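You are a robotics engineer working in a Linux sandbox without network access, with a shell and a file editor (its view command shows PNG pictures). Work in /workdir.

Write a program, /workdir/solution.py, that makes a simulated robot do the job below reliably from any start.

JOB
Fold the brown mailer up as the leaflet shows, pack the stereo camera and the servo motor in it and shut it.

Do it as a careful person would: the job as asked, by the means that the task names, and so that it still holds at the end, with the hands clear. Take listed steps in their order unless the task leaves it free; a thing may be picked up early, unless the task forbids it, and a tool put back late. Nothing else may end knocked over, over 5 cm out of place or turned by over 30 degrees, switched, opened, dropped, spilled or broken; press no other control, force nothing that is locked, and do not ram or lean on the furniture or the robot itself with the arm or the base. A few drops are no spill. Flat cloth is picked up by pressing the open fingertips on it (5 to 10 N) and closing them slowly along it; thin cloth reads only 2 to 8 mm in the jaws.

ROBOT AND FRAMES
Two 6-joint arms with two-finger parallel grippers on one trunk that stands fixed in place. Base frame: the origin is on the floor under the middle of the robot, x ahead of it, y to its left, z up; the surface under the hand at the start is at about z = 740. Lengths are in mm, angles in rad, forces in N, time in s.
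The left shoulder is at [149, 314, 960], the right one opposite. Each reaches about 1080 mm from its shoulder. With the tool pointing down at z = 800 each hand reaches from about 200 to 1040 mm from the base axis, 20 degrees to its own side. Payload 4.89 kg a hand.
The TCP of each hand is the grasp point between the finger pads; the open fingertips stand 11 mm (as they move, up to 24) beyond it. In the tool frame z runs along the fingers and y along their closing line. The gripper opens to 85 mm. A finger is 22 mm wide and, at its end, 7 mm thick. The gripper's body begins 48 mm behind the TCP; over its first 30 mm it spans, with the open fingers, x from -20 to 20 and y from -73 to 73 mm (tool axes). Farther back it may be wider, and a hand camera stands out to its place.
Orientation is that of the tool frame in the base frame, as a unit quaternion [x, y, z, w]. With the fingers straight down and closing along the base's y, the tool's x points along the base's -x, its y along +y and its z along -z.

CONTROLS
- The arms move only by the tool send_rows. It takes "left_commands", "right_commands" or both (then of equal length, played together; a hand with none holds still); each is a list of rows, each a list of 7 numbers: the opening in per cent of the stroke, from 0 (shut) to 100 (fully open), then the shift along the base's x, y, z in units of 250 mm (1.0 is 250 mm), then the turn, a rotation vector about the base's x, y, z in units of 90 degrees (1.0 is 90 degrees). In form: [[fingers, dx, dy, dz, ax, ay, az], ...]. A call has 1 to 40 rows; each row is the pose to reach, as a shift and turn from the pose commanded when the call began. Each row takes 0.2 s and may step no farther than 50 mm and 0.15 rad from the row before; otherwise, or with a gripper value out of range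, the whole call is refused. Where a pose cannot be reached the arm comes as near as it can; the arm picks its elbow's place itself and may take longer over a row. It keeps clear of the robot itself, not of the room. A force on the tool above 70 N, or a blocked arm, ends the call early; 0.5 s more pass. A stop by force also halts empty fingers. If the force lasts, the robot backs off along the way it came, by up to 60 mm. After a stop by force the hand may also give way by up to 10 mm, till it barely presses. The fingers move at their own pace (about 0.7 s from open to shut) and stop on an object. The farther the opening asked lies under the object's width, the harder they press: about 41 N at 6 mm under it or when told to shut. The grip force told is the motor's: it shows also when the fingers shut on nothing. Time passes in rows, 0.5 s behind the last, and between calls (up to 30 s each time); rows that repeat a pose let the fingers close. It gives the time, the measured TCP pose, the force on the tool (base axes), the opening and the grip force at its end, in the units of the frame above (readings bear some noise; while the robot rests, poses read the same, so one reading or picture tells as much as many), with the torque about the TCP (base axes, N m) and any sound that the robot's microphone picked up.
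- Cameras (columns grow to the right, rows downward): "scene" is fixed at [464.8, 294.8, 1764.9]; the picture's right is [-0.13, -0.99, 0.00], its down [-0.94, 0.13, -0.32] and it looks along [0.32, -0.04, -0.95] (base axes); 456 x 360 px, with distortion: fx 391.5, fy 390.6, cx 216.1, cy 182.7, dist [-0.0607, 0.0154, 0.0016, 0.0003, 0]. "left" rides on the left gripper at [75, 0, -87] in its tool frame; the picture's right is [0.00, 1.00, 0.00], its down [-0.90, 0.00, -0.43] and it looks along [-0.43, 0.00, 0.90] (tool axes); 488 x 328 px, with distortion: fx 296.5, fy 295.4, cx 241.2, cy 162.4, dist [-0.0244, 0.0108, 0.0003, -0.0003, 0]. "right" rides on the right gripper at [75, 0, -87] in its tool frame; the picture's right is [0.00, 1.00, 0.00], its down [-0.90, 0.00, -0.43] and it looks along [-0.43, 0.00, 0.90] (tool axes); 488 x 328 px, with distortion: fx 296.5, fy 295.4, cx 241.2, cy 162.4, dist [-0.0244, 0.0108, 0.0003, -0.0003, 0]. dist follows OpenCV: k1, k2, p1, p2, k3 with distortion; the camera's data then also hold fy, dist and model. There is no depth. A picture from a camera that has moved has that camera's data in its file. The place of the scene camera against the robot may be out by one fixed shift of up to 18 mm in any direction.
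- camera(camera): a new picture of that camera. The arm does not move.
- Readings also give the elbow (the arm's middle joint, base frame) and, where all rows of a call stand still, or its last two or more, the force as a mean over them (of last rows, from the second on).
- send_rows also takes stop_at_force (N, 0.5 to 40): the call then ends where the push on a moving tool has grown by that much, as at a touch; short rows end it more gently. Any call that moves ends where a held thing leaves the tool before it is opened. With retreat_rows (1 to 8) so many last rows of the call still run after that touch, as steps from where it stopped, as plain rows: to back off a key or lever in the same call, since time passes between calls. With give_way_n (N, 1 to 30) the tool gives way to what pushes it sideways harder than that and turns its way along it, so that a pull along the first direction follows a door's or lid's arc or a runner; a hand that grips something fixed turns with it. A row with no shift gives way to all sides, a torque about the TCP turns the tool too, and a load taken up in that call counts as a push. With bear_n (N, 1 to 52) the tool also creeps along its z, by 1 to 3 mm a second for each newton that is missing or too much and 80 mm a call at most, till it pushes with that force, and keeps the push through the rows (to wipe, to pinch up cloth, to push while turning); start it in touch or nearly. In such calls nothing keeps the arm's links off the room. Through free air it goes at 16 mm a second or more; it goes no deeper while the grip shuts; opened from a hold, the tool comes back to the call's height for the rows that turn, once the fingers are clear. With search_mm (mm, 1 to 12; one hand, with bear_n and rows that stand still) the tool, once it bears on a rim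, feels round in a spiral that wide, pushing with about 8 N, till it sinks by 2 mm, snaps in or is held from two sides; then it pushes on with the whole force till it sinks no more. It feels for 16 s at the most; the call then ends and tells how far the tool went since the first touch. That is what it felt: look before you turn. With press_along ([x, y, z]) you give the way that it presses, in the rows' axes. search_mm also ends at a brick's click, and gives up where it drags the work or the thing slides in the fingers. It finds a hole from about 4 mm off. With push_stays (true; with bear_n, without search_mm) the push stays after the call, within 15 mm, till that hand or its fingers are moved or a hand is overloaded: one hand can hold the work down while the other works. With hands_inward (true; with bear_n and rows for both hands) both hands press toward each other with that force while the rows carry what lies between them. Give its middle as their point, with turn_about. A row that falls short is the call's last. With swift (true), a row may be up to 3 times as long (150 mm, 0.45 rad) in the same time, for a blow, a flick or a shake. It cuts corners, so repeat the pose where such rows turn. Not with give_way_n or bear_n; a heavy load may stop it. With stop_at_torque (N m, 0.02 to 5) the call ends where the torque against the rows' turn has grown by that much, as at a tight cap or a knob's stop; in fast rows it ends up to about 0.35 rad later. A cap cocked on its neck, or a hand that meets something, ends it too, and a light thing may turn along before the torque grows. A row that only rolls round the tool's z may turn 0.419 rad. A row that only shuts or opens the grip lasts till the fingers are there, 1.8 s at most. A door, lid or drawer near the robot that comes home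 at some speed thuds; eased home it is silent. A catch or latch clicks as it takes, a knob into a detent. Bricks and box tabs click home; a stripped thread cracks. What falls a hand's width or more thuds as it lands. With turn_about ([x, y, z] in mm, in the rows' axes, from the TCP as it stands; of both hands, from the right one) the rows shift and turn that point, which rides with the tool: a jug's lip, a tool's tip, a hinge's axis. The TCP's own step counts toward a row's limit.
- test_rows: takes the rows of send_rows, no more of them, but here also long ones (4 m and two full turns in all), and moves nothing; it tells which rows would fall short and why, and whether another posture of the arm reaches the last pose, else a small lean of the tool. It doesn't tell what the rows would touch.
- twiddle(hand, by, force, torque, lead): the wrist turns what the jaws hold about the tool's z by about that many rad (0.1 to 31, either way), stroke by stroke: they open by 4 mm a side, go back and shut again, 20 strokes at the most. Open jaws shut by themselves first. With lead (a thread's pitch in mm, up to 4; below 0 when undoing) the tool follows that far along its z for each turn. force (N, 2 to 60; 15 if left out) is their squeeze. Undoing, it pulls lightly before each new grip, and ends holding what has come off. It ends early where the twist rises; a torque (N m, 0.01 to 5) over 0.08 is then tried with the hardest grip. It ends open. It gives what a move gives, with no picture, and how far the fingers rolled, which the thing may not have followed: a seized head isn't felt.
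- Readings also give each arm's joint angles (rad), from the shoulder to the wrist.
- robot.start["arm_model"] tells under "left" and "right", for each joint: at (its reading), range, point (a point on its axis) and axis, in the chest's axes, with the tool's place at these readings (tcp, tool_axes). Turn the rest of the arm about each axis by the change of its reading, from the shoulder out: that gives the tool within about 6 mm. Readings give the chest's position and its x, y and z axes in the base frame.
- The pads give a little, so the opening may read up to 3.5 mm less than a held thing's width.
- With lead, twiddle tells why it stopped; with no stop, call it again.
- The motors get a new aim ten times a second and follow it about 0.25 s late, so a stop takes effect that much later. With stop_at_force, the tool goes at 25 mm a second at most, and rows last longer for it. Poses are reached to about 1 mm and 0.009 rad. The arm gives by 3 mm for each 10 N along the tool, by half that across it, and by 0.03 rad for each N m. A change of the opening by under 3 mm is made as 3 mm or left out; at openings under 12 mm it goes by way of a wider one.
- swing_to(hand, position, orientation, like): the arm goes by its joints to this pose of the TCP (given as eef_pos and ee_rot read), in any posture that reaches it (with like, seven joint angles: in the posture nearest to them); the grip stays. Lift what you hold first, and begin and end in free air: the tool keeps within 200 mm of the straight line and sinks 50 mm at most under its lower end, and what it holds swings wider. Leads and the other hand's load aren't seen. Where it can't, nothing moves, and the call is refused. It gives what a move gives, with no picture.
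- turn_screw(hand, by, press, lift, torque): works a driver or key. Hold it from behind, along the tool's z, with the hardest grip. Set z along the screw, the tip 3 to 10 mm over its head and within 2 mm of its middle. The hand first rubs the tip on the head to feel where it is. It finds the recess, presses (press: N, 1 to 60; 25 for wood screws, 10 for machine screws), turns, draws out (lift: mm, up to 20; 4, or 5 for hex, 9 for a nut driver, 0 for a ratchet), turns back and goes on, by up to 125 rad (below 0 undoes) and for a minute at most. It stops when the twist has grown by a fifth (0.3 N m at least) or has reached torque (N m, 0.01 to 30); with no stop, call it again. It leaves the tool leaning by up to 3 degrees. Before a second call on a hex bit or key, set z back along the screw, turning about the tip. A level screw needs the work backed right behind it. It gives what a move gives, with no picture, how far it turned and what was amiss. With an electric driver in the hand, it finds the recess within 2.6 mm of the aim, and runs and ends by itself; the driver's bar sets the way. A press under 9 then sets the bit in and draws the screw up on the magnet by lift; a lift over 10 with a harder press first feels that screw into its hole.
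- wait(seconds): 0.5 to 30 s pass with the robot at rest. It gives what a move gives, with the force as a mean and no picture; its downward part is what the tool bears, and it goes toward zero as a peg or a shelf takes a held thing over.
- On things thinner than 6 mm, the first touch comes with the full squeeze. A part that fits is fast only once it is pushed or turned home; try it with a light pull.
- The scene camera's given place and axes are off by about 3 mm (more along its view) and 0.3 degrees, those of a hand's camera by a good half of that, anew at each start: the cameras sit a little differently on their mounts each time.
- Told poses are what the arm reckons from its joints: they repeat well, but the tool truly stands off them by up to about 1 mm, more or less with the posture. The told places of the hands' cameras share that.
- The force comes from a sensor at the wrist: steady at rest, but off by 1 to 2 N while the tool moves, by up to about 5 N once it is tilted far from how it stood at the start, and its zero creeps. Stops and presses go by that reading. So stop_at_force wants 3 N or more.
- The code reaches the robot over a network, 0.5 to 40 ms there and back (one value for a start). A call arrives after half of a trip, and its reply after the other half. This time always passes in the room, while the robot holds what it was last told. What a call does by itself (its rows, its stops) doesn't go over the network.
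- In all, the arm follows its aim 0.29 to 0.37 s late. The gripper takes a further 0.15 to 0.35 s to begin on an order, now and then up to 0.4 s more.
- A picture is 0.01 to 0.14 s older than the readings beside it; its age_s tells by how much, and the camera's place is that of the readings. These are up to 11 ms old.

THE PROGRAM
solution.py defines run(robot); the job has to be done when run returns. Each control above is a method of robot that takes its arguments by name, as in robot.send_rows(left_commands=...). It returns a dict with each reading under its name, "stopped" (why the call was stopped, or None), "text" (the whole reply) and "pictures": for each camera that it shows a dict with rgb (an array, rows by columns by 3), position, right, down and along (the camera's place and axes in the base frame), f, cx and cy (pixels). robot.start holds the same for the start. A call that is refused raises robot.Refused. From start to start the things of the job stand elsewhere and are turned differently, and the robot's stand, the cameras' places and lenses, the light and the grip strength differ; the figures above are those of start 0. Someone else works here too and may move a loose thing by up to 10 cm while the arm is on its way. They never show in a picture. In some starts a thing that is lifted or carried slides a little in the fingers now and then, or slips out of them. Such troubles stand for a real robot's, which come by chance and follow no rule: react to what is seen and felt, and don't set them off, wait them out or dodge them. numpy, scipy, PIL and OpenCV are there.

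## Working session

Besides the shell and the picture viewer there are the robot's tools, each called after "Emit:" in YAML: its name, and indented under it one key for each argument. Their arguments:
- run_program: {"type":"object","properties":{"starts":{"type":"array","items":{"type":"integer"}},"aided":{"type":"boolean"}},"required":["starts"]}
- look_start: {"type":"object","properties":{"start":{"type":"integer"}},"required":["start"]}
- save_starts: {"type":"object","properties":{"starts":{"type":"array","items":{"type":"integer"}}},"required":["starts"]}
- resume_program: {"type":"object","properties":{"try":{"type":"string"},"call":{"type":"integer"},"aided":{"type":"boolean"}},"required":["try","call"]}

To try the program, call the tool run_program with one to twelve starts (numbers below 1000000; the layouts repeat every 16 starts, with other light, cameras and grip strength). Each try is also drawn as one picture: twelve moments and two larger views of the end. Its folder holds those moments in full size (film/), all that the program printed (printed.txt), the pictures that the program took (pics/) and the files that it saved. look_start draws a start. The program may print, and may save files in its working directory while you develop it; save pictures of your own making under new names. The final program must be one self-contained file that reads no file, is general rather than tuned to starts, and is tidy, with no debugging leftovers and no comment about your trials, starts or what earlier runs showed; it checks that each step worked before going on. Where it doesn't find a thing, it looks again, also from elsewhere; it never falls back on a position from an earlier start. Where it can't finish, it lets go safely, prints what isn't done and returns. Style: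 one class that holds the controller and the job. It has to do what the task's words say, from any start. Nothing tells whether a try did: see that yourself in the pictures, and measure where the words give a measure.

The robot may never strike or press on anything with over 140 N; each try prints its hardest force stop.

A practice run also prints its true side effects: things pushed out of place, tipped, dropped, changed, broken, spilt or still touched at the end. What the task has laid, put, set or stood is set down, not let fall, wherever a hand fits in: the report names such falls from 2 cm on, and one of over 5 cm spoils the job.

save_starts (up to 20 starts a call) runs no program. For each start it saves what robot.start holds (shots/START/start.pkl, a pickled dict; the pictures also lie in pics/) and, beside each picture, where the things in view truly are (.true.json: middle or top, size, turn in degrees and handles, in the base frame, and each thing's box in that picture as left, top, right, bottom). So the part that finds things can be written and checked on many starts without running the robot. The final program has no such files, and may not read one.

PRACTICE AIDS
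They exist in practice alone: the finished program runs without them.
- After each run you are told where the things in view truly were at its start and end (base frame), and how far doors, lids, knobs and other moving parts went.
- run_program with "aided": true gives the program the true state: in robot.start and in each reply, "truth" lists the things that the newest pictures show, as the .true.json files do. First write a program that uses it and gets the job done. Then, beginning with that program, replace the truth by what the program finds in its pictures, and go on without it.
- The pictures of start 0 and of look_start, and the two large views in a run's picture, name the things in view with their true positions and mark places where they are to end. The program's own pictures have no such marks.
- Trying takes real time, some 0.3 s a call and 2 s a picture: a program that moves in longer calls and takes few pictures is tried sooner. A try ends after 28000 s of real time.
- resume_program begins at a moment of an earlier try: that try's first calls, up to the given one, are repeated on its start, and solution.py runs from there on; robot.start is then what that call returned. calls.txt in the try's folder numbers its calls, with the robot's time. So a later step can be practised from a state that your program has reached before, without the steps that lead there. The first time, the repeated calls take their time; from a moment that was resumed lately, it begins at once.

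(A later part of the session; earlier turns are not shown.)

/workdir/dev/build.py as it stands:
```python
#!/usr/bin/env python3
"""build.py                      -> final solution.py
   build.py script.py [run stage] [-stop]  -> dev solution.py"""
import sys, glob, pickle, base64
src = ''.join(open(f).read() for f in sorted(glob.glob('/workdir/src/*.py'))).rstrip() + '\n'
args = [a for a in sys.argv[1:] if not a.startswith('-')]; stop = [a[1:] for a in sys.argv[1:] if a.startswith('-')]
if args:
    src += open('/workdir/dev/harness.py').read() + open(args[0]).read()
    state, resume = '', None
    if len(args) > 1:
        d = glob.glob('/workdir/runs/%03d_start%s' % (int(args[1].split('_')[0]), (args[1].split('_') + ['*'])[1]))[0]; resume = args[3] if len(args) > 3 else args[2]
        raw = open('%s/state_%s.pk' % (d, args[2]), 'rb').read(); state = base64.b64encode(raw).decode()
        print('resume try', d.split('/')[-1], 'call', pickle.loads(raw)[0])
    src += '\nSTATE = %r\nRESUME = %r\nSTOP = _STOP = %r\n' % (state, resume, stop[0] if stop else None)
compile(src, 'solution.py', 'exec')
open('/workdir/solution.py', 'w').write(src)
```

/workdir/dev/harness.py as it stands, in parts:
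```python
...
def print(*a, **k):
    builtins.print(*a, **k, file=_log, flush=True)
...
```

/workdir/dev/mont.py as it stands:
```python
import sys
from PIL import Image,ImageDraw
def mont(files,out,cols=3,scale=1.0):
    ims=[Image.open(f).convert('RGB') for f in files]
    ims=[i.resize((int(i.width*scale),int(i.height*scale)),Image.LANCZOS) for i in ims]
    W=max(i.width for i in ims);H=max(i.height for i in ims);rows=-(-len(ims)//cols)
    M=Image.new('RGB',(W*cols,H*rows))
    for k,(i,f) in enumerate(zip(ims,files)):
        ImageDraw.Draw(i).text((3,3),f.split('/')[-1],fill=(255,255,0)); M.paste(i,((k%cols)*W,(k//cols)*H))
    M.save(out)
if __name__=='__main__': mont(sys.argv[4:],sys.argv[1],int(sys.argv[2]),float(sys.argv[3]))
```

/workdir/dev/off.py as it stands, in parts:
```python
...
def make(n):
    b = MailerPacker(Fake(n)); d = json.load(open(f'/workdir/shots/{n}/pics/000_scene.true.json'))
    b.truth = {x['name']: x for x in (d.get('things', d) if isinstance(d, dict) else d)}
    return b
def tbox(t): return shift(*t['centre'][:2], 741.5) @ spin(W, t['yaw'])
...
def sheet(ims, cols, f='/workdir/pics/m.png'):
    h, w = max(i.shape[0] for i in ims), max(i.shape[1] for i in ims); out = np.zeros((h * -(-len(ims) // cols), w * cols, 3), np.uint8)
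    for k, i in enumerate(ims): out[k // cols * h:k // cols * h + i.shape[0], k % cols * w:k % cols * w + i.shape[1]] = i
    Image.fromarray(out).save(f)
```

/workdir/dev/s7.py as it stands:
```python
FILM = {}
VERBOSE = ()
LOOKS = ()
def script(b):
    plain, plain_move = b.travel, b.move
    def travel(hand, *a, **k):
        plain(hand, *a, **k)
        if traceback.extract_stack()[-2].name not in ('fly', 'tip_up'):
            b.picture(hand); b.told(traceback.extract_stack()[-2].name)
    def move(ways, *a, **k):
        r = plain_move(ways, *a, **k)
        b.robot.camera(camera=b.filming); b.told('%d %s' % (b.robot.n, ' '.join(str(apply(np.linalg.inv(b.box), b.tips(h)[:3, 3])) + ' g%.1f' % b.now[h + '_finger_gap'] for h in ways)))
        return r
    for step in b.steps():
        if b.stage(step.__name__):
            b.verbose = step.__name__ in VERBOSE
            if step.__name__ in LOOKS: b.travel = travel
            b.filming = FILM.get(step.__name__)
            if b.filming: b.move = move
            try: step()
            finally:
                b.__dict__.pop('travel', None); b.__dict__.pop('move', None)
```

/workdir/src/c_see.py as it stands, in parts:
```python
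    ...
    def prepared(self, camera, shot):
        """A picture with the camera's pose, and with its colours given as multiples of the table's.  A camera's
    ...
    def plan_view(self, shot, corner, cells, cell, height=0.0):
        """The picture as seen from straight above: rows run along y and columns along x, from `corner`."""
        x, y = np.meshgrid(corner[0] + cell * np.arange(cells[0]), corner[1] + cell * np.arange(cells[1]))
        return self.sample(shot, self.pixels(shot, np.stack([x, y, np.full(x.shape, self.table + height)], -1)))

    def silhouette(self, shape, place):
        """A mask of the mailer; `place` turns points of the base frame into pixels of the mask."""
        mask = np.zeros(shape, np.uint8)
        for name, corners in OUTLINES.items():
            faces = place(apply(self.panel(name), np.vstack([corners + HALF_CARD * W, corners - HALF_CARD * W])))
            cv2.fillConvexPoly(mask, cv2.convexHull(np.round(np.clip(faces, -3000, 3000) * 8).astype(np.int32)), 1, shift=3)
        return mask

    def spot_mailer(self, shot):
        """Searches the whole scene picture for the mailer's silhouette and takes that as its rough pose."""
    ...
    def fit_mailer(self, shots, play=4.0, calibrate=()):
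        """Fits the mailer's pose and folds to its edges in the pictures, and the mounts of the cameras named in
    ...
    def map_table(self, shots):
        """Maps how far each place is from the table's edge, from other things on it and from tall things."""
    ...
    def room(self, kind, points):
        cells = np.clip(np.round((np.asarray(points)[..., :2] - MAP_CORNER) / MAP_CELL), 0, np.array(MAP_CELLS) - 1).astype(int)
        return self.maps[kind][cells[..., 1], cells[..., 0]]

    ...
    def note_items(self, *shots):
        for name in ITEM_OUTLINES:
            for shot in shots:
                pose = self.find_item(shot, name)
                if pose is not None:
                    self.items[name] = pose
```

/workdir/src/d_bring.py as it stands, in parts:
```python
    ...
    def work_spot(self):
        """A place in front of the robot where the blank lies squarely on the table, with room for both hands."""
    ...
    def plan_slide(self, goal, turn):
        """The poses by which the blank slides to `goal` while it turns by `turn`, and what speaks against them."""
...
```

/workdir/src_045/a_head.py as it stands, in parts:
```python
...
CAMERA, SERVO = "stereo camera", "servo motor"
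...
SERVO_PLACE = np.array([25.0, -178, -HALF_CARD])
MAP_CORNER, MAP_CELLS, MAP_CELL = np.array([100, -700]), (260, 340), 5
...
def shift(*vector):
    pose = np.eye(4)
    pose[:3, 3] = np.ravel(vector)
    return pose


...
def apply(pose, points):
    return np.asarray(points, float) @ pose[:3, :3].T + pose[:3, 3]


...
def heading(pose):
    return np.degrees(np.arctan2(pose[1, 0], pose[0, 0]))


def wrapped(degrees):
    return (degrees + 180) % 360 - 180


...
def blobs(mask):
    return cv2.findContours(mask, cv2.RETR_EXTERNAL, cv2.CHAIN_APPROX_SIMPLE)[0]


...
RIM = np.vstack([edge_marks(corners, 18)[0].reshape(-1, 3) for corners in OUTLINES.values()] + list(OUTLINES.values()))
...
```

View /workdir/pics/m.png

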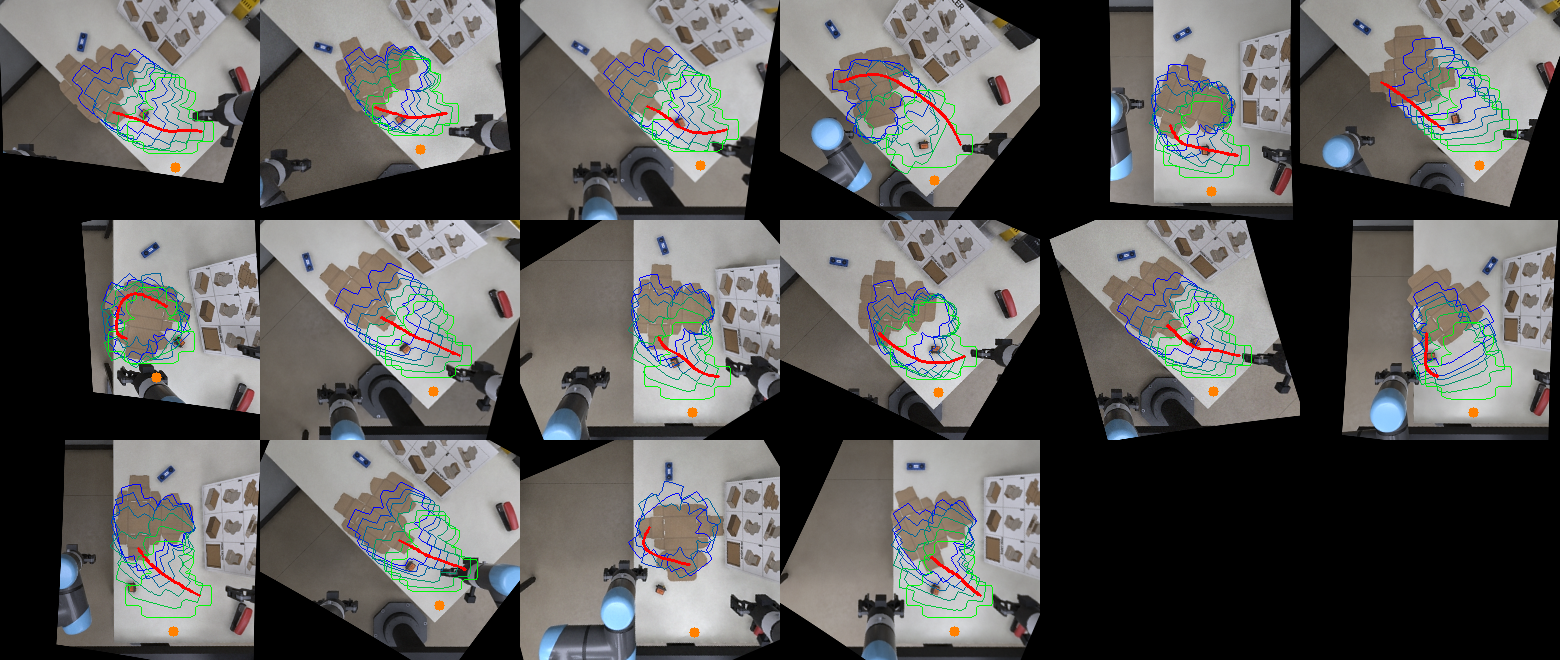

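```bash
cd /workdir && cat > dev/v_plan14.py <<'EOF'
exec(open('/workdir/dev/off.py').read())
n=int(sys.argv[1])
b=make(n); T=tbox(b.truth['brown mailer'])
sh=b.prepared('scene',b.robot.start['pictures']['scene']); b.box=shift(700,200,741.5)
b.spot_mailer(sh); b.fit_mailer([sh],5); rough=b.box; b.box=T
b.mounts['scene'][:3]+=(b.box-rough)[:3,3]@sh['pose'][:3,:3]; b.fit_mailer([sh],1,['scene']); b.note_items(sh); b.map_table([sh])
X,Y=np.meshgrid(MAP_CORNER[0]+5*np.arange(260),MAP_CORNER[1]+5*np.arange(340))
fam=T[1,3]<200
for k in ('things','tall'):
    m=(b.maps[k]<0)&(X>(500 if fam else 720)); f=(~m).astype(np.uint8)
    b.maps[k]=5*(cv2.distanceTransform(f,cv2.DIST_L2,5)-cv2.distanceTransform(1-f,cv2.DIST_L2,5)).clip(-200,200)
b.spot=b.work_spot(); b.items[SERVO]=b.spot@shift(SERVO_PLACE)
print({k:(v['centre'],v.get('size'),v.get('yaw')) for k,v in b.truth.items() if 'mailer' not in k or k=='brown mailer'})
turn = wrapped(heading(b.spot) - heading(b.box))
ims=[]
for a in (turn, turn-360*np.sign(turn)):
    way,c=b.plan_slide(b.spot,a)
    print(a,c,[int(b.room('things',apply(p,RIM)).min()) for p in way],[int(b.room('edge',apply(p,45*V))) for p in way])
    im=np.clip(b.plan_view(sh,MAP_CORNER,MAP_CELLS,MAP_CELL)*190,0,255).astype(np.uint8)
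    im[b.maps['things']<0]//=2
    px=lambda p: np.round((p[...,:2]-MAP_CORNER)/MAP_CELL).astype(np.int32)
    for k,p in enumerate(way[0::5]):
        b.box=p; cv2.drawContours(im,blobs(b.silhouette(im.shape[:2],px)),-1,(0,40*k,255-40*k),1)
    b.box=T
    ims.append(cv2.resize(np.ascontiguousarray(im.transpose(1,0,2)[::-1,::-1])[40:,30:290],None,fx=2.5,fy=2.5))
sheet(ims,2)
EOF
python3 dev/v_plan14.py 14
```

```text
{'brown mailer': ([763.0, 44.0, 741.0], [176.0, 108.0, 3.0], 92.0), 'stereo camera': ([1039.0, 103.0, 750.0], [90.0, 34.0, 20.0], 1.0), 'servo motor': ([456.0, 145.0, 749.0], [54.0, 43.0, 18.0], -113.0)}
178.280919316648 372.39373931506736 [21, 30, 45, 55, 45, 30, 21, 20, 15, 15, 10, 7, 35, 41, 45, 39, 37, 39, 31, 10, 10, -25, -25, -20, -15, 15, 30, 41, 45, 45, 40] [235, 230, 220, 215, 210, 200, 195, 190, 190, 190, 190, 190, 195, 200, 205, 210, 220, 225, 235, 240, 245, 255, 260, 265, 270, 275, 274, 276, 275, 275, 275]
-181.719080683352 221.8714313794136 [21, 17, -5, -10, 7, 37, 48, 70, 85, 78, 68, 63, 59, 59, 57, 50, 48, 37, 31, 25, 21, 17, 14, 15, 10, 10, -5, 10, 10, 40, 41] [240, 220, 205, 195, 185, 185, 185, 190, 195, 205, 215, 220, 225, 230, 235, 235, 235, 230, 225, 220, 215, 210, 210, 205, 210, 215, 220, 235, 245, 262, 275]
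```

View /workdir/pics/m.png

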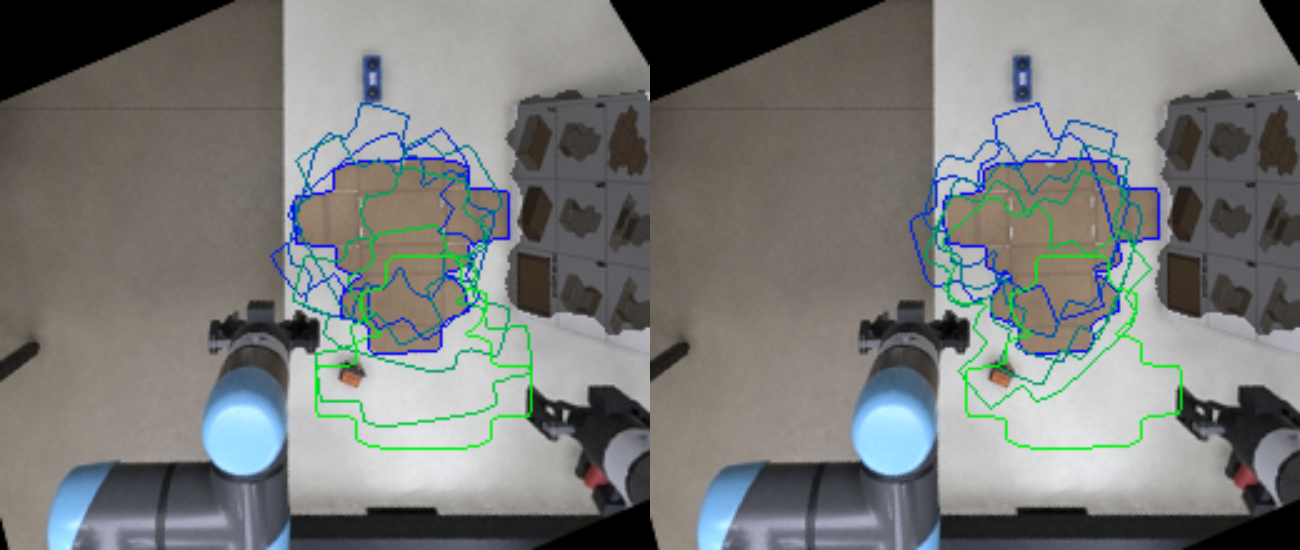

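```bash
cd /workdir && sed -i "1s/.*/FILM = {'shut': 'right'}/" dev/s7.py && python3 dev/build.py dev/s7.py
```

```text
(no output)
```

Emit:
run_program:
  starts: [30,19,29,17,25,31]
  aided: true

```text
start 30: the program ran to its end; ended at 474 s after 183 calls; force stops 0; side effects: none; picture: runs/055_start30/film.png
truly, at the start (base frame, mm): brown mailer middle [763.0, 44.0, 741.0], turned 92.0 degrees; stereo camera middle [1039.0, 103.0, 750.0], turned 1.0 degrees; brown mailer inside top [759.0, 44.0, 743.0], turned 92.0 degrees; servo motor middle [456.0, 145.0, 749.0], turned -113.0 degrees; brown mailer left lid wing middle [600.0, -59.0, 741.0], turned to 0.0 degrees (shut 90.0, open 0.0); mailer leaflet middle [775.0, -271.0, 873.0], turned -180.0 degrees; brown mailer left back ear middle [684.0, -67.0, 741.0], turned to 0.0 degrees (shut 90.0, open 0.0); brown mailer tuck flap middle [519.0, 38.0, 741.0], turned to -0.0 degrees (shut 90.0, open 0.0); brown mailer right inner wall middle [758.0, 227.0, 741.0], turned to 0.0 degrees (shut 90.0, open 0.0); brown mailer lid middle [598.0, 40.0, 741.0], turned to -0.0 degrees (shut 90.0, open 0.0); brown mailer right wall top middle [759.0, 195.0, 741.0], turned to 0.0 degrees (shut 90.0, open 0.0); brown mailer left inner wall middle [768.0, -139.0, 741.0], turned to 0.0 degrees (shut 90.0, open 0.0); brown mailer right back ear middle [678.0, 150.0, 741.0], turned to 0.0 degrees (shut 90.0, open 0.0); brown mailer left wall top middle [767.0, -107.0, 741.0], turned to 0.0 degrees (shut 90.0, open 0.0); brown mailer right lid wing middle [594.0, 138.0, 741.0], turned to 0.0 degrees (shut 90.0, open 0.0); brown mailer right outer wall middle [760.0, 162.0, 741.0], turned to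 -0.0 degrees (shut 90.0, open 0.0)
truly, at the end (base frame, mm): brown mailer middle [464.0, 155.0, 741.0], turned -98.0 degrees; stereo camera middle [1039.0, 103.0, 750.0], turned 1.0 degrees; brown mailer inside top [468.0, 154.0, 743.0], turned -98.0 degrees; servo motor middle [255.0, -20.0, 749.0], turned 90.0 degrees; brown mailer right front ear middle [407.0, 71.0, 776.0], turned to 74.3 degrees (shut 90.0, open 0.0); brown mailer right outer wall middle [447.0, 41.0, 755.0], turned to 27.1 degrees (shut 90.0, open 0.0); brown mailer right back ear middle [496.0, 58.0, 777.0], turned to 75.3 degrees (shut 90.0, open 0.0); brown mailer right inner wall middle [440.0, -8.0, 795.0], turned to 28.0 degrees (shut 90.0, open 0.0); brown mailer right wall top middle [443.0, 12.0, 770.0], turned to -1.6 degrees (shut 90.0, open 0.0); brown mailer front wall middle [399.0, 165.0, 768.0], turned to 66.9 degrees (shut 90.0, open 0.0); brown mailer back wall middle [530.0, 145.0, 768.0], turned to 64.5 degrees (shut 90.0, open 0.0); brown mailer right lid wing middle [551.0, 42.0, 842.0], turned to 0.0 degrees (shut 90.0, open 0.0); brown mailer lid middle [566.0, 140.0, 842.0], turned to -0.9 degrees (shut 90.0, open 0.0); brown mailer left front ear middle [434.0, 251.0, 776.0], turned to 75.0 degrees (shut 90.0, open 0.0); brown mailer left back ear middle [522.0, 238.0, 777.0], turned to 75.3 degrees (shut 90.0, open 0.0); brown mailer left outer wall middle [480.0, 264.0, 761.0], turned to 41.3 degrees (shut 90.0, open 0.0)
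truly, parts that move: brown mailer left lid wing turns from 90 (shut) to 0 (open) degrees: 0 at the start, -1.8 to 1 on the way, -1.4 at the end; brown mailer left back ear turns from 90 (shut) to 0 (open) degrees: 0 at the start, -1.6 to 137.5 on the way, 75.3 at the end; brown mailer tuck flap turns from 90 (shut) to 0 (open) degrees: -0 at the start, -0 to -0 on the way, -0 at the end; brown mailer right inner wall turns from 90 (shut) to 0 (open) degrees: 0 at the start, 0 to 66.4 on the way, 28 at the end; brown mailer lid turns from 90 (shut) to 0 (open) degrees: -0 at the start, -5.9 to 0.6 on the way, -0.9 at the end; brown mailer right wall top turns from 90 (shut) to 0 (open) degrees: 0 at the start, -2.6 to 9.6 on the way, -1.6 at the end; brown mailer left inner wall turns from 90 (shut) to 0 (open) degrees: 0 at the start, 0 to 58.9 on the way, 26.1 at the end; brown mailer right back ear turns from 90 (shut) to 0 (open) degrees: 0 at the start, 0 to 137.2 on the way, 75.3 at the end

start 19: the program ran to its end; ended at 190 s after 79 calls; force stops 0; side effects: parts mailer is still touched; picture: runs/055_start19/film.png
truly, at the start (base frame, mm): brown mailer middle [830.0, 400.0, 741.0], turned 104.0 degrees; stereo camera middle [1046.0, 585.0, 750.0], turned -145.0 degrees; brown mailer inside top [826.0, 399.0, 743.0], turned 104.0 degrees; servo motor middle [476.0, 133.0, 749.0], turned -83.0 degrees; brown mailer right lid wing middle [644.0, 455.0, 741.0], turned to 0.0 degrees (shut 90.0, open 0.0); brown mailer left lid wing middle [693.0, 264.0, 741.0], turned to 0.0 degrees (shut 90.0, open 0.0); brown mailer tuck flap middle [594.0, 340.0, 741.0], turned to -0.0 degrees (shut 90.0, open 0.0); stapler arm middle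 [741.0, -234.0, 781.0], turned to -0.0 degrees (shut 0.0, open 9.0); stapler middle [742.0, -233.0, 756.0], turned -155.0 degrees; brown mailer right back ear middle [723.0, 485.0, 741.0], turned to 0.0 degrees (shut 90.0, open 0.0); brown mailer lid middle [669.0, 359.0, 741.0], turned to -0.0 degrees (shut 90.0, open 0.0); brown mailer left back ear middle [777.0, 275.0, 741.0], turned to 0.0 degrees (shut 90.0, open 0.0)
truly, at the end (base frame, mm): brown mailer middle [467.0, 96.0, 741.0], turned -89.0 degrees; stereo camera middle [1046.0, 585.0, 750.0], turned -145.0 degrees; brown mailer inside top [471.0, 96.0, 743.0], turned -89.0 degrees; servo motor middle [288.0, 72.0, 749.0], turned -90.0 degrees; brown mailer back wall middle [551.0, 96.0, 741.0], turned to 0.0 degrees (shut 90.0, open 0.0); brown mailer left back ear middle [548.0, 205.0, 742.0], turned to 0.6 degrees (shut 90.0, open 0.0); brown mailer left outer wall middle [466.0, 214.0, 742.0], turned to 0.4 degrees (shut 90.0, open 0.0); brown mailer front wall middle [384.0, 95.0, 742.0], turned to -0.0 degrees (shut 90.0, open 0.0); brown mailer left front ear middle [384.0, 203.0, 742.0], turned to 0.5 degrees (shut 90.0, open 0.0); brown mailer lid middle [633.0, 97.0, 742.0], turned to 0.2 degrees (shut 90.0, open 0.0); brown mailer left wall top middle [466.0, 246.0, 742.0], turned to 0.0 degrees (shut 90.0, open 0.0); brown mailer left lid wing middle [632.0, 196.0, 742.0], turned to 0.5 degrees (shut 90.0, open 0.0); brown mailer right back ear middle [550.0, -12.0, 742.0], turned to 0.6 degrees (shut 90.0, open 0.0); brown mailer left inner wall middle [465.0, 279.0, 742.0], turned to -0.0 degrees (shut 90.0, open 0.0); brown mailer right outer wall middle [468.0, -22.0, 742.0], turned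 to 0.0 degrees (shut 90.0, open 0.0); brown mailer right lid wing middle [634.0, 4.0, 756.0], turned to 41.7 degrees (shut 90.0, open 0.0)
truly, parts that move: brown mailer right lid wing turns from 90 (shut) to 0 (open) degrees: 0 at the start, 0 to 73.5 on the way, 41.7 at the end; brown mailer left lid wing turns from 90 (shut) to 0 (open) degrees: 0 at the start, 0 to 0.6 on the way, 0.5 at the end; brown mailer tuck flap turns from 90 (shut) to 0 (open) degrees: -0 at the start, -0 to 0.5 on the way, 0.4 at the end; stapler arm turns from 0 (shut) to 9 (open) degrees: -0 at the start, -0 to -0 on the way, -0 at the end; brown mailer right back ear turns from 90 (shut) to 0 (open) degrees: 0 at the start, 0 to 0.6 on the way, 0.6 at the end; brown mailer lid turns from 90 (shut) to 0 (open) degrees: -0 at the start, -0 to 0.3 on the way, 0.2 at the end; brown mailer left back ear turns from 90 (shut) to 0 (open) degrees: 0 at the start, 0 to 0.6 on the way, 0.6 at the end; brown mailer right outer wall turns from 90 (shut) to 0 (open) degrees: -0 at the start, -0 to 0.1 on the way, 0 at the end

start 29: the program ran to its end; ended at 804 s after 329 calls; force stops 0; side effects: none; picture: runs/055_start29/film.png
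truly, at the start (base frame, mm): brown mailer middle [780.0, 277.0, 741.0], turned -123.0 degrees; stereo camera middle [1096.0, 340.0, 750.0], turned 52.0 degrees; brown mailer inside top [784.0, 275.0, 743.0], turned -123.0 degrees; servo motor middle [568.0, 99.0, 749.0], turned -38.0 degrees; brown mailer left front ear middle [770.0, 413.0, 741.0], turned to -0.0 degrees (shut 90.0, open 0.0); brown mailer front wall middle [710.0, 322.0, 741.0], turned to 0.0 degrees (shut 90.0, open 0.0); brown mailer right inner wall middle [681.0, 123.0, 741.0], turned to 0.0 degrees (shut 90.0, open 0.0); brown mailer right wall top middle [699.0, 150.0, 741.0], turned to 0.0 degrees (shut 90.0, open 0.0); brown mailer right front ear middle [653.0, 230.0, 741.0], turned to -0.0 degrees (shut 90.0, open 0.0); brown mailer left outer wall middle [844.0, 376.0, 741.0], turned to -0.0 degrees (shut 90.0, open 0.0); brown mailer left wall top middle [862.0, 404.0, 741.0], turned to 0.0 degrees (shut 90.0, open 0.0); brown mailer left inner wall middle [879.0, 431.0, 741.0], turned to 0.0 degrees (shut 90.0, open 0.0); brown mailer right outer wall middle [717.0, 178.0, 741.0], turned to -0.0 degrees (shut 90.0, open 0.0); brown mailer right back ear middle [791.0, 141.0, 741.0], turned to 0.0 degrees (shut 90.0, open 0.0)
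truly, at the end (base frame, mm): brown mailer lid middle [551.0, -25.0, 798.0], turned to 91.2 degrees (shut 90.0, open 0.0); brown mailer left wall top middle [548.0, 60.0, 801.0], turned to 90.4 degrees (shut 90.0, open 0.0); brown mailer back wall middle [604.0, -23.0, 771.0], turned to 91.1 degrees (shut 90.0, open 0.0); brown mailer right wall top middle [553.0, -110.0, 801.0], turned to 90.1 degrees (shut 90.0, open 0.0); brown mailer left lid wing middle [549.0, 50.0, 777.0], turned to 95.2 degrees (shut 90.0, open 0.0); brown mailer left inner wall middle [548.0, 57.0, 771.0], turned to 88.9 degrees (shut 90.0, open 0.0); brown mailer right lid wing middle [553.0, -100.0, 777.0], turned to 94.8 degrees (shut 90.0, open 0.0); brown mailer tuck flap middle [499.0, -26.0, 770.0], turned to 88.3 degrees (shut 90.0, open 0.0); brown mailer left outer wall middle [548.0, 64.0, 771.0], turned to 89.5 degrees (shut 90.0, open 0.0); brown mailer front wall middle [496.0, -26.0, 771.0], turned to 89.3 degrees (shut 90.0, open 0.0); brown mailer right inner wall middle [553.0, -106.0, 772.0], turned to 89.2 degrees (shut 90.0, open 0.0); brown mailer right outer wall middle [553.0, -113.0, 771.0], turned to 89.5 degrees (shut 90.0, open 0.0); stapler arm middle [812.0, -375.0, 781.0], turned to -0.0 degrees (shut 0.0, open 9.0)
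truly, parts that move: brown mailer left front ear turns from 90 (shut) to 0 (open) degrees: -0 at the start, -0 to 136.8 on the way, 89.5 at the end; brown mailer front wall turns from 90 (shut) to 0 (open) degrees: 0 at the start, 0 to 123 on the way, 89.3 at the end; brown mailer right inner wall turns from 90 (shut) to 0 (open) degrees: 0 at the start, 0 to 140 on the way, 89.2 at the end; brown mailer right wall top turns from 90 (shut) to 0 (open) degrees: 0 at the start, -2.6 to 91.7 on the way, 90.1 at the end; brown mailer right front ear turns from 90 (shut) to 0 (open) degrees: -0 at the start, -0 to 138.3 on the way, 89.5 at the end; brown mailer left outer wall turns from 90 (shut) to 0 (open) degrees: -0 at the start, -0.3 to 90.5 on the way, 89.5 at the end; brown mailer left wall top turns from 90 (shut) to 0 (open) degrees: 0 at the start, -2.6 to 92.3 on the way, 90.4 at the end; brown mailer left inner wall turns from 90 (shut) to 0 (open) degrees: 0 at the start, 0 to 138.7 on the way, 88.9 at the end

start 17: the program ran to its end; ended at 481 s after 191 calls; force stops 0; side effects: parts mailer right roll is still touched; picture: runs/055_start17/film.png
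truly, at the start (base frame, mm): brown mailer middle [800.0, 327.0, 741.0], turned -157.0 degrees; stereo camera middle [956.0, 529.0, 750.0], turned -107.0 degrees; brown mailer inside top [801.0, 323.0, 743.0], turned -157.0 degrees; servo motor middle [601.0, 146.0, 749.0], turned -146.0 degrees; brown mailer right inner wall middle [631.0, 256.0, 741.0], turned to 0.0 degrees (shut 90.0, open 0.0); brown mailer right lid wing middle [772.0, 136.0, 741.0], turned to 0.0 degrees (shut 90.0, open 0.0); brown mailer right back ear middle [731.0, 209.0, 741.0], turned to 0.0 degrees (shut 90.0, open 0.0); brown mailer right wall top middle [660.0, 269.0, 741.0], turned to 0.0 degrees (shut 90.0, open 0.0); brown mailer right front ear middle [668.0, 361.0, 741.0], turned to -0.0 degrees (shut 90.0, open 0.0); brown mailer right outer wall middle [691.0, 281.0, 741.0], turned to -0.0 degrees (shut 90.0, open 0.0); brown mailer lid middle [863.0, 174.0, 741.0], turned to -0.0 degrees (shut 90.0, open 0.0); brown mailer front wall middle [768.0, 404.0, 741.0], turned to 0.0 degrees (shut 90.0, open 0.0); brown mailer tuck flap middle [893.0, 102.0, 741.0], turned to -0.0 degrees (shut 90.0, open 0.0); brown mailer back wall middle [832.0, 249.0, 741.0], turned to -0.0 degrees (shut 90.0, open 0.0)
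truly, at the end (base frame, mm): brown mailer middle [554.0, 40.0, 741.0], turned -91.0 degrees; stereo camera middle [956.0, 529.0, 750.0], turned -107.0 degrees; brown mailer inside top [558.0, 40.0, 743.0], turned -91.0 degrees; servo motor middle [369.0, -45.0, 749.0], turned 90.0 degrees; brown mailer right wall top middle [552.0, -110.0, 752.0], turned to 0.3 degrees (shut 90.0, open 0.0); brown mailer right inner wall middle [552.0, -135.0, 771.0], turned to 30.4 degrees (shut 90.0, open 0.0); brown mailer right outer wall middle [553.0, -78.0, 746.0], turned to 9.5 degrees (shut 90.0, open 0.0); brown mailer front wall middle [485.0, 41.0, 767.0], turned to 59.6 degrees (shut 90.0, open 0.0); brown mailer right back ear middle [604.0, -52.0, 778.0], turned to 75.1 degrees (shut 90.0, open 0.0); brown mailer right front ear middle [502.0, -56.0, 776.0], turned to 59.2 degrees (shut 90.0, open 0.0); brown mailer back wall middle [625.0, 39.0, 766.0], turned to 55.8 degrees (shut 90.0, open 0.0); brown mailer left front ear middle [507.0, 131.0, 777.0], turned to 75.7 degrees (shut 90.0, open 0.0); brown mailer left outer wall middle [555.0, 148.0, 763.0], turned to 47.3 degrees (shut 90.0, open 0.0); brown mailer left back ear middle [606.0, 131.0, 778.0], turned to 74.3 degrees (shut 90.0, open 0.0); brown mailer left inner wall middle [556.0, 186.0, 816.0], turned to 17.8 degrees (shut 90.0, open 0.0); brown mailer right lid wing middle [670.0, -60.0, 834.0], turned to 0.1 degrees (shut 90.0, open 0.0)
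truly, parts that move: brown mailer right inner wall turns from 90 (shut) to 0 (open) degrees: 0 at the start, 0 to 61.3 on the way, 30.4 at the end; brown mailer right lid wing turns from 90 (shut) to 0 (open) degrees: 0 at the start, 0 to 0.1 on the way, 0.1 at the end; brown mailer right back ear turns from 90 (shut) to 0 (open) degrees: 0 at the start, 0 to 137.1 on the way, 75.1 at the end; brown mailer right wall top turns from 90 (shut) to 0 (open) degrees: 0 at the start, -1.4 to 11.1 on the way, 0.3 at the end; brown mailer right front ear turns from 90 (shut) to 0 (open) degrees: -0 at the start, -0 to 136.8 on the way, 59.2 at the end; brown mailer right outer wall turns from 90 (shut) to 0 (open) degrees: -0 at the start, -0.2 to 75.9 on the way, 9.5 at the end; brown mailer lid turns from 90 (shut) to 0 (open) degrees: -0 at the start, -1.4 to 0.5 on the way, -0.5 at the end; brown mailer front wall turns from 90 (shut) to 0 (open) degrees: 0 at the start, 0 to 123.2 on the way, 59.6 at the end

start 25: the program ran to its end; ended at 758 s after 315 calls; force stops 0; side effects: none; picture: runs/055_start25/film.png
truly, at the start (base frame, mm): brown mailer middle [781.0, 338.0, 741.0], turned 175.0 degrees; stereo camera middle [985.0, 553.0, 750.0], turned -99.0 degrees; brown mailer inside top [780.0, 334.0, 743.0], turned 175.0 degrees; servo motor middle [546.0, 72.0, 749.0], turned 86.0 degrees; brown mailer right inner wall middle [598.0, 353.0, 741.0], turned to 0.0 degrees (shut 90.0, open 0.0); brown mailer right front ear middle [679.0, 429.0, 741.0], turned to -0.0 degrees (shut 90.0, open 0.0); brown mailer right wall top middle [630.0, 350.0, 741.0], turned to 0.0 degrees (shut 90.0, open 0.0); brown mailer right outer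 wall middle [663.0, 348.0, 741.0], turned to -0.0 degrees (shut 90.0, open 0.0); brown mailer tuck flap middle [761.0, 95.0, 741.0], turned to -0.0 degrees (shut 90.0, open 0.0); brown mailer right lid wing middle [669.0, 181.0, 741.0], turned to 0.0 degrees (shut 90.0, open 0.0); stapler arm middle [777.0, -269.0, 781.0], turned to -0.0 degrees (shut 0.0, open 9.0); brown mailer right back ear middle [666.0, 265.0, 741.0], turned to 0.0 degrees (shut 90.0, open 0.0); brown mailer front wall middle [787.0, 421.0, 741.0], turned to 0.0 degrees (shut 90.0, open 0.0); stapler middle [778.0, -269.0, 756.0], turned -155.0 degrees
truly, at the end (base frame, mm): brown mailer lid middle [519.0, 76.0, 798.0], turned to 91.4 degrees (shut 90.0, open 0.0); brown mailer left wall top middle [514.0, 161.0, 800.0], turned to 91.6 degrees (shut 90.0, open 0.0); brown mailer back wall middle [572.0, 79.0, 771.0], turned to 91.1 degrees (shut 90.0, open 0.0); brown mailer right wall top middle [523.0, -9.0, 801.0], turned to 90.3 degrees (shut 90.0, open 0.0); brown mailer left lid wing middle [515.0, 151.0, 777.0], turned to 95.0 degrees (shut 90.0, open 0.0); brown mailer right lid wing middle [523.0, 1.0, 777.0], turned to 93.7 degrees (shut 90.0, open 0.0); brown mailer left inner wall middle [514.0, 158.0, 771.0], turned to 87.7 degrees (shut 90.0, open 0.0); brown mailer tuck flap middle [467.0, 74.0, 770.0], turned to 88.2 degrees (shut 90.0, open 0.0); brown mailer left outer wall middle [514.0, 165.0, 771.0], turned to 89.5 degrees (shut 90.0, open 0.0); brown mailer front wall middle [464.0, 73.0, 771.0], turned to 89.3 degrees (shut 90.0, open 0.0); brown mailer right inner wall middle [523.0, -5.0, 771.0], turned to 89.0 degrees (shut 90.0, open 0.0); brown mailer right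 outer wall middle [523.0, -12.0, 771.0], turned to 89.5 degrees (shut 90.0, open 0.0); stapler arm middle [777.0, -269.0, 781.0], turned to -0.0 degrees (shut 0.0, open 9.0); stapler middle [778.0, -269.0, 756.0], turned -155.0 degrees
truly, parts that move: brown mailer right inner wall turns from 90 (shut) to 0 (open) degrees: 0 at the start, 0 to 137.9 on the way, 89 at the end; brown mailer right front ear turns from 90 (shut) to 0 (open) degrees: -0 at the start, -0 to 137 on the way, 89.5 at the end; brown mailer right wall top turns from 90 (shut) to 0 (open) degrees: 0 at the start, -2.5 to 92 on the way, 90.3 at the end; brown mailer right outer wall turns from 90 (shut) to 0 (open) degrees: -0 at the start, -0.1 to 90.5 on the way, 89.5 at the end; brown mailer tuck flap turns from 90 (shut) to 0 (open) degrees: -0 at the start, -0 to 126.5 on the way, 88.2 at the end; brown mailer right lid wing turns from 90 (shut) to 0 (open) degrees: 0 at the start, 0 to 168.4 on the way, 93.7 at the end; stapler arm turns from 0 (shut) to 9 (open) degrees: -0 at the start, -0 to -0 on the way, -0 at the end; brown mailer right back ear turns from 90 (shut) to 0 (open) degrees: 0 at the start, 0 to 138.4 on the way, 89.5 at the end

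start 31: the program ran to its end; ended at 761 s after 318 calls; force stops 0; side effects: none; picture: runs/055_start31/film.png
truly, at the start (base frame, mm): brown mailer middle [753.0, 150.0, 741.0], turned -158.0 degrees; stereo camera middle [1064.0, 169.0, 750.0], turned 90.0 degrees; brown mailer inside top [755.0, 146.0, 743.0], turned -158.0 degrees; servo motor middle [456.0, 78.0, 749.0], turned -19.0 degrees; mailer leaflet middle [800.0, -266.0, 873.0], turned 180.0 degrees; brown mailer right lid wing middle [725.0, -41.0, 741.0], turned to 0.0 degrees (shut 90.0, open 0.0); brown mailer right back ear middle [684.0, 32.0, 741.0], turned to 0.0 degrees (shut 90.0, open 0.0); wiring chart middle [790.0, -466.0, 880.0], turned 0.0 degrees; brown mailer tuck flap middle [846.0, -76.0, 741.0], turned to -0.0 degrees (shut 90.0, open 0.0); brown mailer lid middle [816.0, -3.0, 741.0], turned to -0.0 degrees (shut 90.0, open 0.0); brown mailer right inner wall middle [584.0, 80.0, 741.0], turned to 0.0 degrees (shut 90.0, open 0.0); brown mailer front wall middle [721.0, 227.0, 741.0], turned to 0.0 degrees (shut 90.0, open 0.0); brown mailer right wall top middle [613.0, 92.0, 741.0], turned to 0.0 degrees (shut 90.0, open 0.0); brown mailer left front ear middle [822.0, 267.0, 741.0], turned to -0.0 degrees (shut 90.0, open 0.0); brown mailer right outer wall middle [644.0, 105.0, 741.0], turned to -0.0 degrees (shut 90.0, open 0.0); stapler arm middle [309.0, -340.0, 781.0], turned to -0.0 degrees (shut 0.0, open 9.0)
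truly, at the end (base frame, mm): brown mailer lid middle [430.0, 14.0, 798.0], turned to 91.2 degrees (shut 90.0, open 0.0); brown mailer left wall top middle [421.0, 99.0, 800.0], turned to 91.6 degrees (shut 90.0, open 0.0); brown mailer back wall middle [482.0, 19.0, 771.0], turned to 91.1 degrees (shut 90.0, open 0.0); brown mailer right wall top middle [438.0, -71.0, 801.0], turned to 90.0 degrees (shut 90.0, open 0.0); brown mailer left lid wing middle [423.0, 89.0, 777.0], turned to 94.5 degrees (shut 90.0, open 0.0); brown mailer right lid wing middle [438.0, -61.0, 777.0], turned to 94.1 degrees (shut 90.0, open 0.0); brown mailer left inner wall middle [421.0, 95.0, 771.0], turned to 87.7 degrees (shut 90.0, open 0.0); brown mailer left outer wall middle [420.0, 102.0, 771.0], turned to 89.5 degrees (shut 90.0, open 0.0); brown mailer tuck flap middle [378.0, 9.0, 770.0], turned to 88.4 degrees (shut 90.0, open 0.0); brown mailer front wall middle [375.0, 8.0, 771.0], turned to 89.3 degrees (shut 90.0, open 0.0); brown mailer right inner wall middle [438.0, -67.0, 772.0], turned to 89.3 degrees (shut 90.0, open 0.0); brown mailer right outer wall middle [438.0, -74.0, 771.0], turned to 89.5 degrees (shut 90.0, open 0.0); stapler arm middle [309.0, -340.0, 781.0], turned to -0.0 degrees (shut 0.0, open 9.0); stapler middle [310.0, -340.0, 756.0], turned 160.0 degrees; mailer leaflet middle [800.0, -266.0, 873.0], turned 180.0 degrees
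truly, parts that move: brown mailer right lid wing turns from 90 (shut) to 0 (open) degrees: 0 at the start, 0 to 167.3 on the way, 94.1 at the end; brown mailer right back ear turns from 90 (shut) to 0 (open) degrees: 0 at the start, 0 to 138 on the way, 89.5 at the end; brown mailer tuck flap turns from 90 (shut) to 0 (open) degrees: -0 at the start, -0 to 127.3 on the way, 88.4 at the end; brown mailer lid turns from 90 (shut) to 0 (open) degrees: -0 at the start, -17.1 to 91.2 on the way, 91.2 at the end; brown mailer right inner wall turns from 90 (shut) to 0 (open) degrees: 0 at the start, 0 to 138.4 on the way, 89.3 at the end; brown mailer front wall turns from 90 (shut) to 0 (open) degrees: 0 at the start, 0 to 123.3 on the way, 89.3 at the end; brown mailer right wall top turns from 90 (shut) to 0 (open) degrees: 0 at the start, -1.9 to 91.6 on the way, 90 at the end; brown mailer left front ear turns from 90 (shut) to 0 (open) degrees: -0 at the start, -0 to 135.5 on the way, 89.5 at the end
```

```bash
cd /workdir && python3 dev/sum.py 055 170 | cut -c1-190 | grep -v ' shut '
```

```text
055_start17 == lock_right call 174 t 441
   bring_bla handle 66 right inner -1.0 -1.0 31 spot [550. -25.]
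   bring_bla handle 33 left inner -1.0 -1.0 31 spot [550. -25.]
   raise_sid fit166 started l 0.34/45 moved [-1.4 -0.5 0. ] err [11.5 2.6 1.2] li27/33 |rbe75 rfe23 ro11
   raise_sid [168] row 7 (left): LEFT
   lock_righ fit183 roll_side r 0.17/30 moved [ 0.2 -4.8 1.4] err [14.6 -8.8 -1.4] f89/67 b90/55 |b55 f67 lbe74 lfe75 li17 rbe75
   lock_righFAILED RuntimeError("the tabs of the right side wall aren't in their slots") call 189 lock_right:1307/seat_tabs:1020
   lock_righ T fail b55 f59 lbe74 lfe75 li17 lo47 rbe75 rfe59 ri30 ro9 | d [-60.8 6.4] -1 z741 tilt0
055_start19 == fold_end_walls call 39 t 105
   bring_bla handle 152 right wing 1.0 1.0 31 spot [465. 100.]
   fold_end_FAILED RuntimeError("the front panel won't come up") call 77 fold_end_walls:1281/raise_front_wall:902/take_flap:844
   fold_end_ T fail rw41 | d [-1.2 1.6] 1 z741 tilt0 L[ 1. -0. 2.] g40.3/0 R[ 2. -1. 20.] g0.0/14
055_start25 == end call 315 t 758
   bring_bla handle 65 right inner -1.0 -1.0 31 spot [515. 75.]
   lock_left fit180 roll_side l 0.68/157 moved [-1.1 6.3 0.2] err [-0.2 1.2 0.1] |
   pack_came wait 220
   ...
055_start29 == end call 329 t 804
   bring_bla handle 60 right inner -1.0 -1.0 31 spot [550. -30.]
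   fold_end_ handle 32 left inner -1.0 -1.0 31 spot [550. -30.]
   fold_back fit89 tip_up l 0.83/48 moved [-1.4 -4.5 0.6] err [0.4 1.1 0.3] |
   lock_left wait 192
   fold_wing fit257 press_side l 0.55/51 moved [ 0. -0.3 0.2] err [-0.1 0.2 0.2] |
   ...
055_start30 == lock_right call 166 t 434
   bring_bla handle 157 right inner 1.0 1.0 31 spot [435. 0.]
   bring_bla [27] row 4 (left): LEFT
   fold_end_ fit58 started l 0.83/88 moved [-1.1 2.5 -0.1] err [-0.2 -2.7 -0.1] |
   lock_righFAILED RuntimeError("the tabs of the right side wall aren't in their slots") call 181 lock_right:1307/seat_tabs:1020
   lock_righ T fail b64 f66 lbe75 lfe75 lo41 rbe75 rfe74 ri28 ro27 | d [-154.5 35.7] -10 z741 tilt0
055_start31 == end call 318 t 761
   bring_bla handle 61 right inner -1.0 -1.0 31 spot [430. 0.]
   fold_end_ fit55 started l 0.88/86 moved [-0.5 1.9 -0.1] err [ 0.4 -3.1 -0.2] |
   lock_left fit183 roll_side l 0.87/178 moved [-1.2 6. 0.3] err [-0.3 -0.6 -0.3] |
   ...
```

```bash
cd /workdir && echo 17; grep -A40 '== fold_right_ears' runs/055_start17/log.txt | cut -c1-200; echo 30;  grep -A40 '== raise_sides' runs/055_start30/log.txt | cut -c1-200; echo 19; grep -A40 '== fold_end_walls' runs/055_start19/log.txt | cut -c1-200
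```

```text
17
== fold_right_ears call 121 t 307
== raise_sides call 146 t 377
  fit148 started r 0.80/127 moved [-0.6 -0.9 -0.2] err [-0.1 -0.2  0.2]  |
  fit166 started l 0.34/45 moved [-1.4 -0.5  0. ] err [11.5  2.6  1.2] li27/33 |rbe75 rfe23 ro11
   [168] stopped in row 7 (left hand): the held thing left the tool; the commanded pose is now the measured one
== lock_right call 174 t 441
  fit183 roll_side r 0.17/30 moved [ 0.2 -4.8  1.4] err [14.6 -8.8 -1.4] f89/67 b90/55 |b55 f67 lbe74 lfe75 li17 rbe75
FAILED RuntimeError("the tabs of the right side wall aren't in their slots") call 189 lock_right:1307/seat_tabs:1020
  T fail b55 f59 lbe74 lfe75 li17 lo47 rbe75 rfe59 ri30 ro9 | d [-60.8   6.4] -1 z741 tilt0 
30
== raise_sides call 132 t 352
  fit134 started r 0.67/103 moved [ 0.4 -1.5 -0.2] err [ 0.1  0.8 -0.3]  |
  fit152 tip_up l 0.92/65 moved [-1.   0.1  0.3] err [-0.8  0.9  0.1]  |rbe75 rfe74
  fit159 started l 0.88/111 moved [ 0.7 -0.8  0.1] err [-0.1  0.1  0.2]  |rbe75 rfe74
== lock_right call 166 t 434
  fit175 roll_side r 0.76/147 moved [0.6 1.4 1.4] err [ 1.4 -0.5 -0.4] l-1/-5 |
FAILED RuntimeError("the tabs of the right side wall aren't in their slots") call 181 lock_right:1307/seat_tabs:1020
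  T fail b64 f66 lbe75 lfe75 lo41 rbe75 rfe74 ri28 ro27 | d [-154.5   35.7] -10 z741 tilt0 
19
== fold_end_walls call 39 t 105
  fit44 fold_end_walls r 0.99/435 moved [-2.3  0.4  0.1] err [-0.4 -0.1 -0.3]  | [-1.5 -0.6  0.6  0.1 -0.1 -0. ]
  fit46 pin_base r 0.85/72 moved [-0.3 -1.1 -0.3] err [-0.7 -1.2 -0.6]  |
  fit51 start_front_wall l 0.91/48 moved [1.9 0.3 0.1] err [ 1.2 -1.8 -0.6]  |
  fit56 started l 0.84/97 moved [-0.  -0.3 -0.1] err [ 1.2 -2.1 -0.7]  |f0
  fit58 start_front_wall l 0.94/50 moved [0.5 0.6 0. ] err [ 1.7 -1.5 -0.6]  |
  fit63 started l 0.84/97 moved [-0.8 -0.6 -0.1] err [ 0.9 -2.1 -0.7]  |f0
  fit65 start_front_wall l 0.94/51 moved [0.3 0.7 0.1] err [ 1.3 -1.4 -0.6]  |
  fit70 started l 0.86/98 moved [-0.7 -0.5 -0.1] err [ 0.5 -1.9 -0.7]  |f0
  fit72 start_front_wall l 0.92/46 moved [1.1 0.8 0. ] err [ 1.7 -1.1 -0.6]  |
  fit77 started l 0.86/98 moved [-1.5 -0.5 -0.2] err [ 1.2 -1.7 -0.8]  |f0
FAILED RuntimeError("the front panel won't come up") call 77 fold_end_walls:1281/raise_front_wall:902/take_flap:844
  T fail rw41 | d [-1.2  1.6] 1 z741 tilt0  L[ 1. -0.  2.] g40.3/0 R[ 2. -1. 20.] g0.0/14
```

```bash
cd /workdir && ls runs/055_start30/pics | tail -8; ls runs/055_start17/pics | tail -8; ls runs/055_start19/pics | tail -12; sed -n 160,183p runs/055_start30/calls.txt | cut -c1-200
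```

```text
195_left.json
195_left.png
212_right.json
212_right.png
220_left.json
220_left.png
221_right.json
221_right.png
203_left.json
203_left.png
222_right.json
222_right.png
230_left.json
230_left.png
231_right.json
231_right.png
083_left.json
083_left.png
089_left.json
089_left.png
091_left.json
091_left.png
097_left.json
097_left.png
098_left.json
098_left.png
099_right.json
099_right.png
160 417.0 s send_rows
161 419.3 s send_rows
162 422.6 s send_rows
163 428.4 s send_rows
164 430.7 s send_rows
165 433.1 s send_rows
166 434.2 s send_rows
167 435.7 s send_rows
168 439.2 s send_rows
169 440.9 s send_rows
170 445.7 s send_rows
171 448.0 s send_rows
172 450.1 s send_rows
173 451.4 s send_rows
174 455.8 s send_rows
175 455.8 s camera
176 461.8 s send_rows
177 462.9 s send_rows
178 465.8 s send_rows
179 469.9 s send_rows
180 471.9 s send_rows
181 473.6 s send_rows
182 473.6 s camera
183 473.7 s camera
```

```bash
cd /workdir && ls runs/055_start30/pics/*.png | tail -9 | tr '\n' ' '; python3 dev/mont.py pics/m.png 3 1 $(ls runs/055_start30/pics/*.png | tail -6) $(ls runs/055_start17/pics/*.png | tail -6)
```

```text
runs/055_start30/pics/076_left.png runs/055_start30/pics/096_left.png runs/055_start30/pics/104_left.png runs/055_start30/pics/167_right.png runs/055_start30/pics/187_left.png runs/055_start30/pics/195_left.png runs/055_start30/pics/212_right.png runs/055_start30/pics/220_left.png runs/055_start30/pics/221_right.png 
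```

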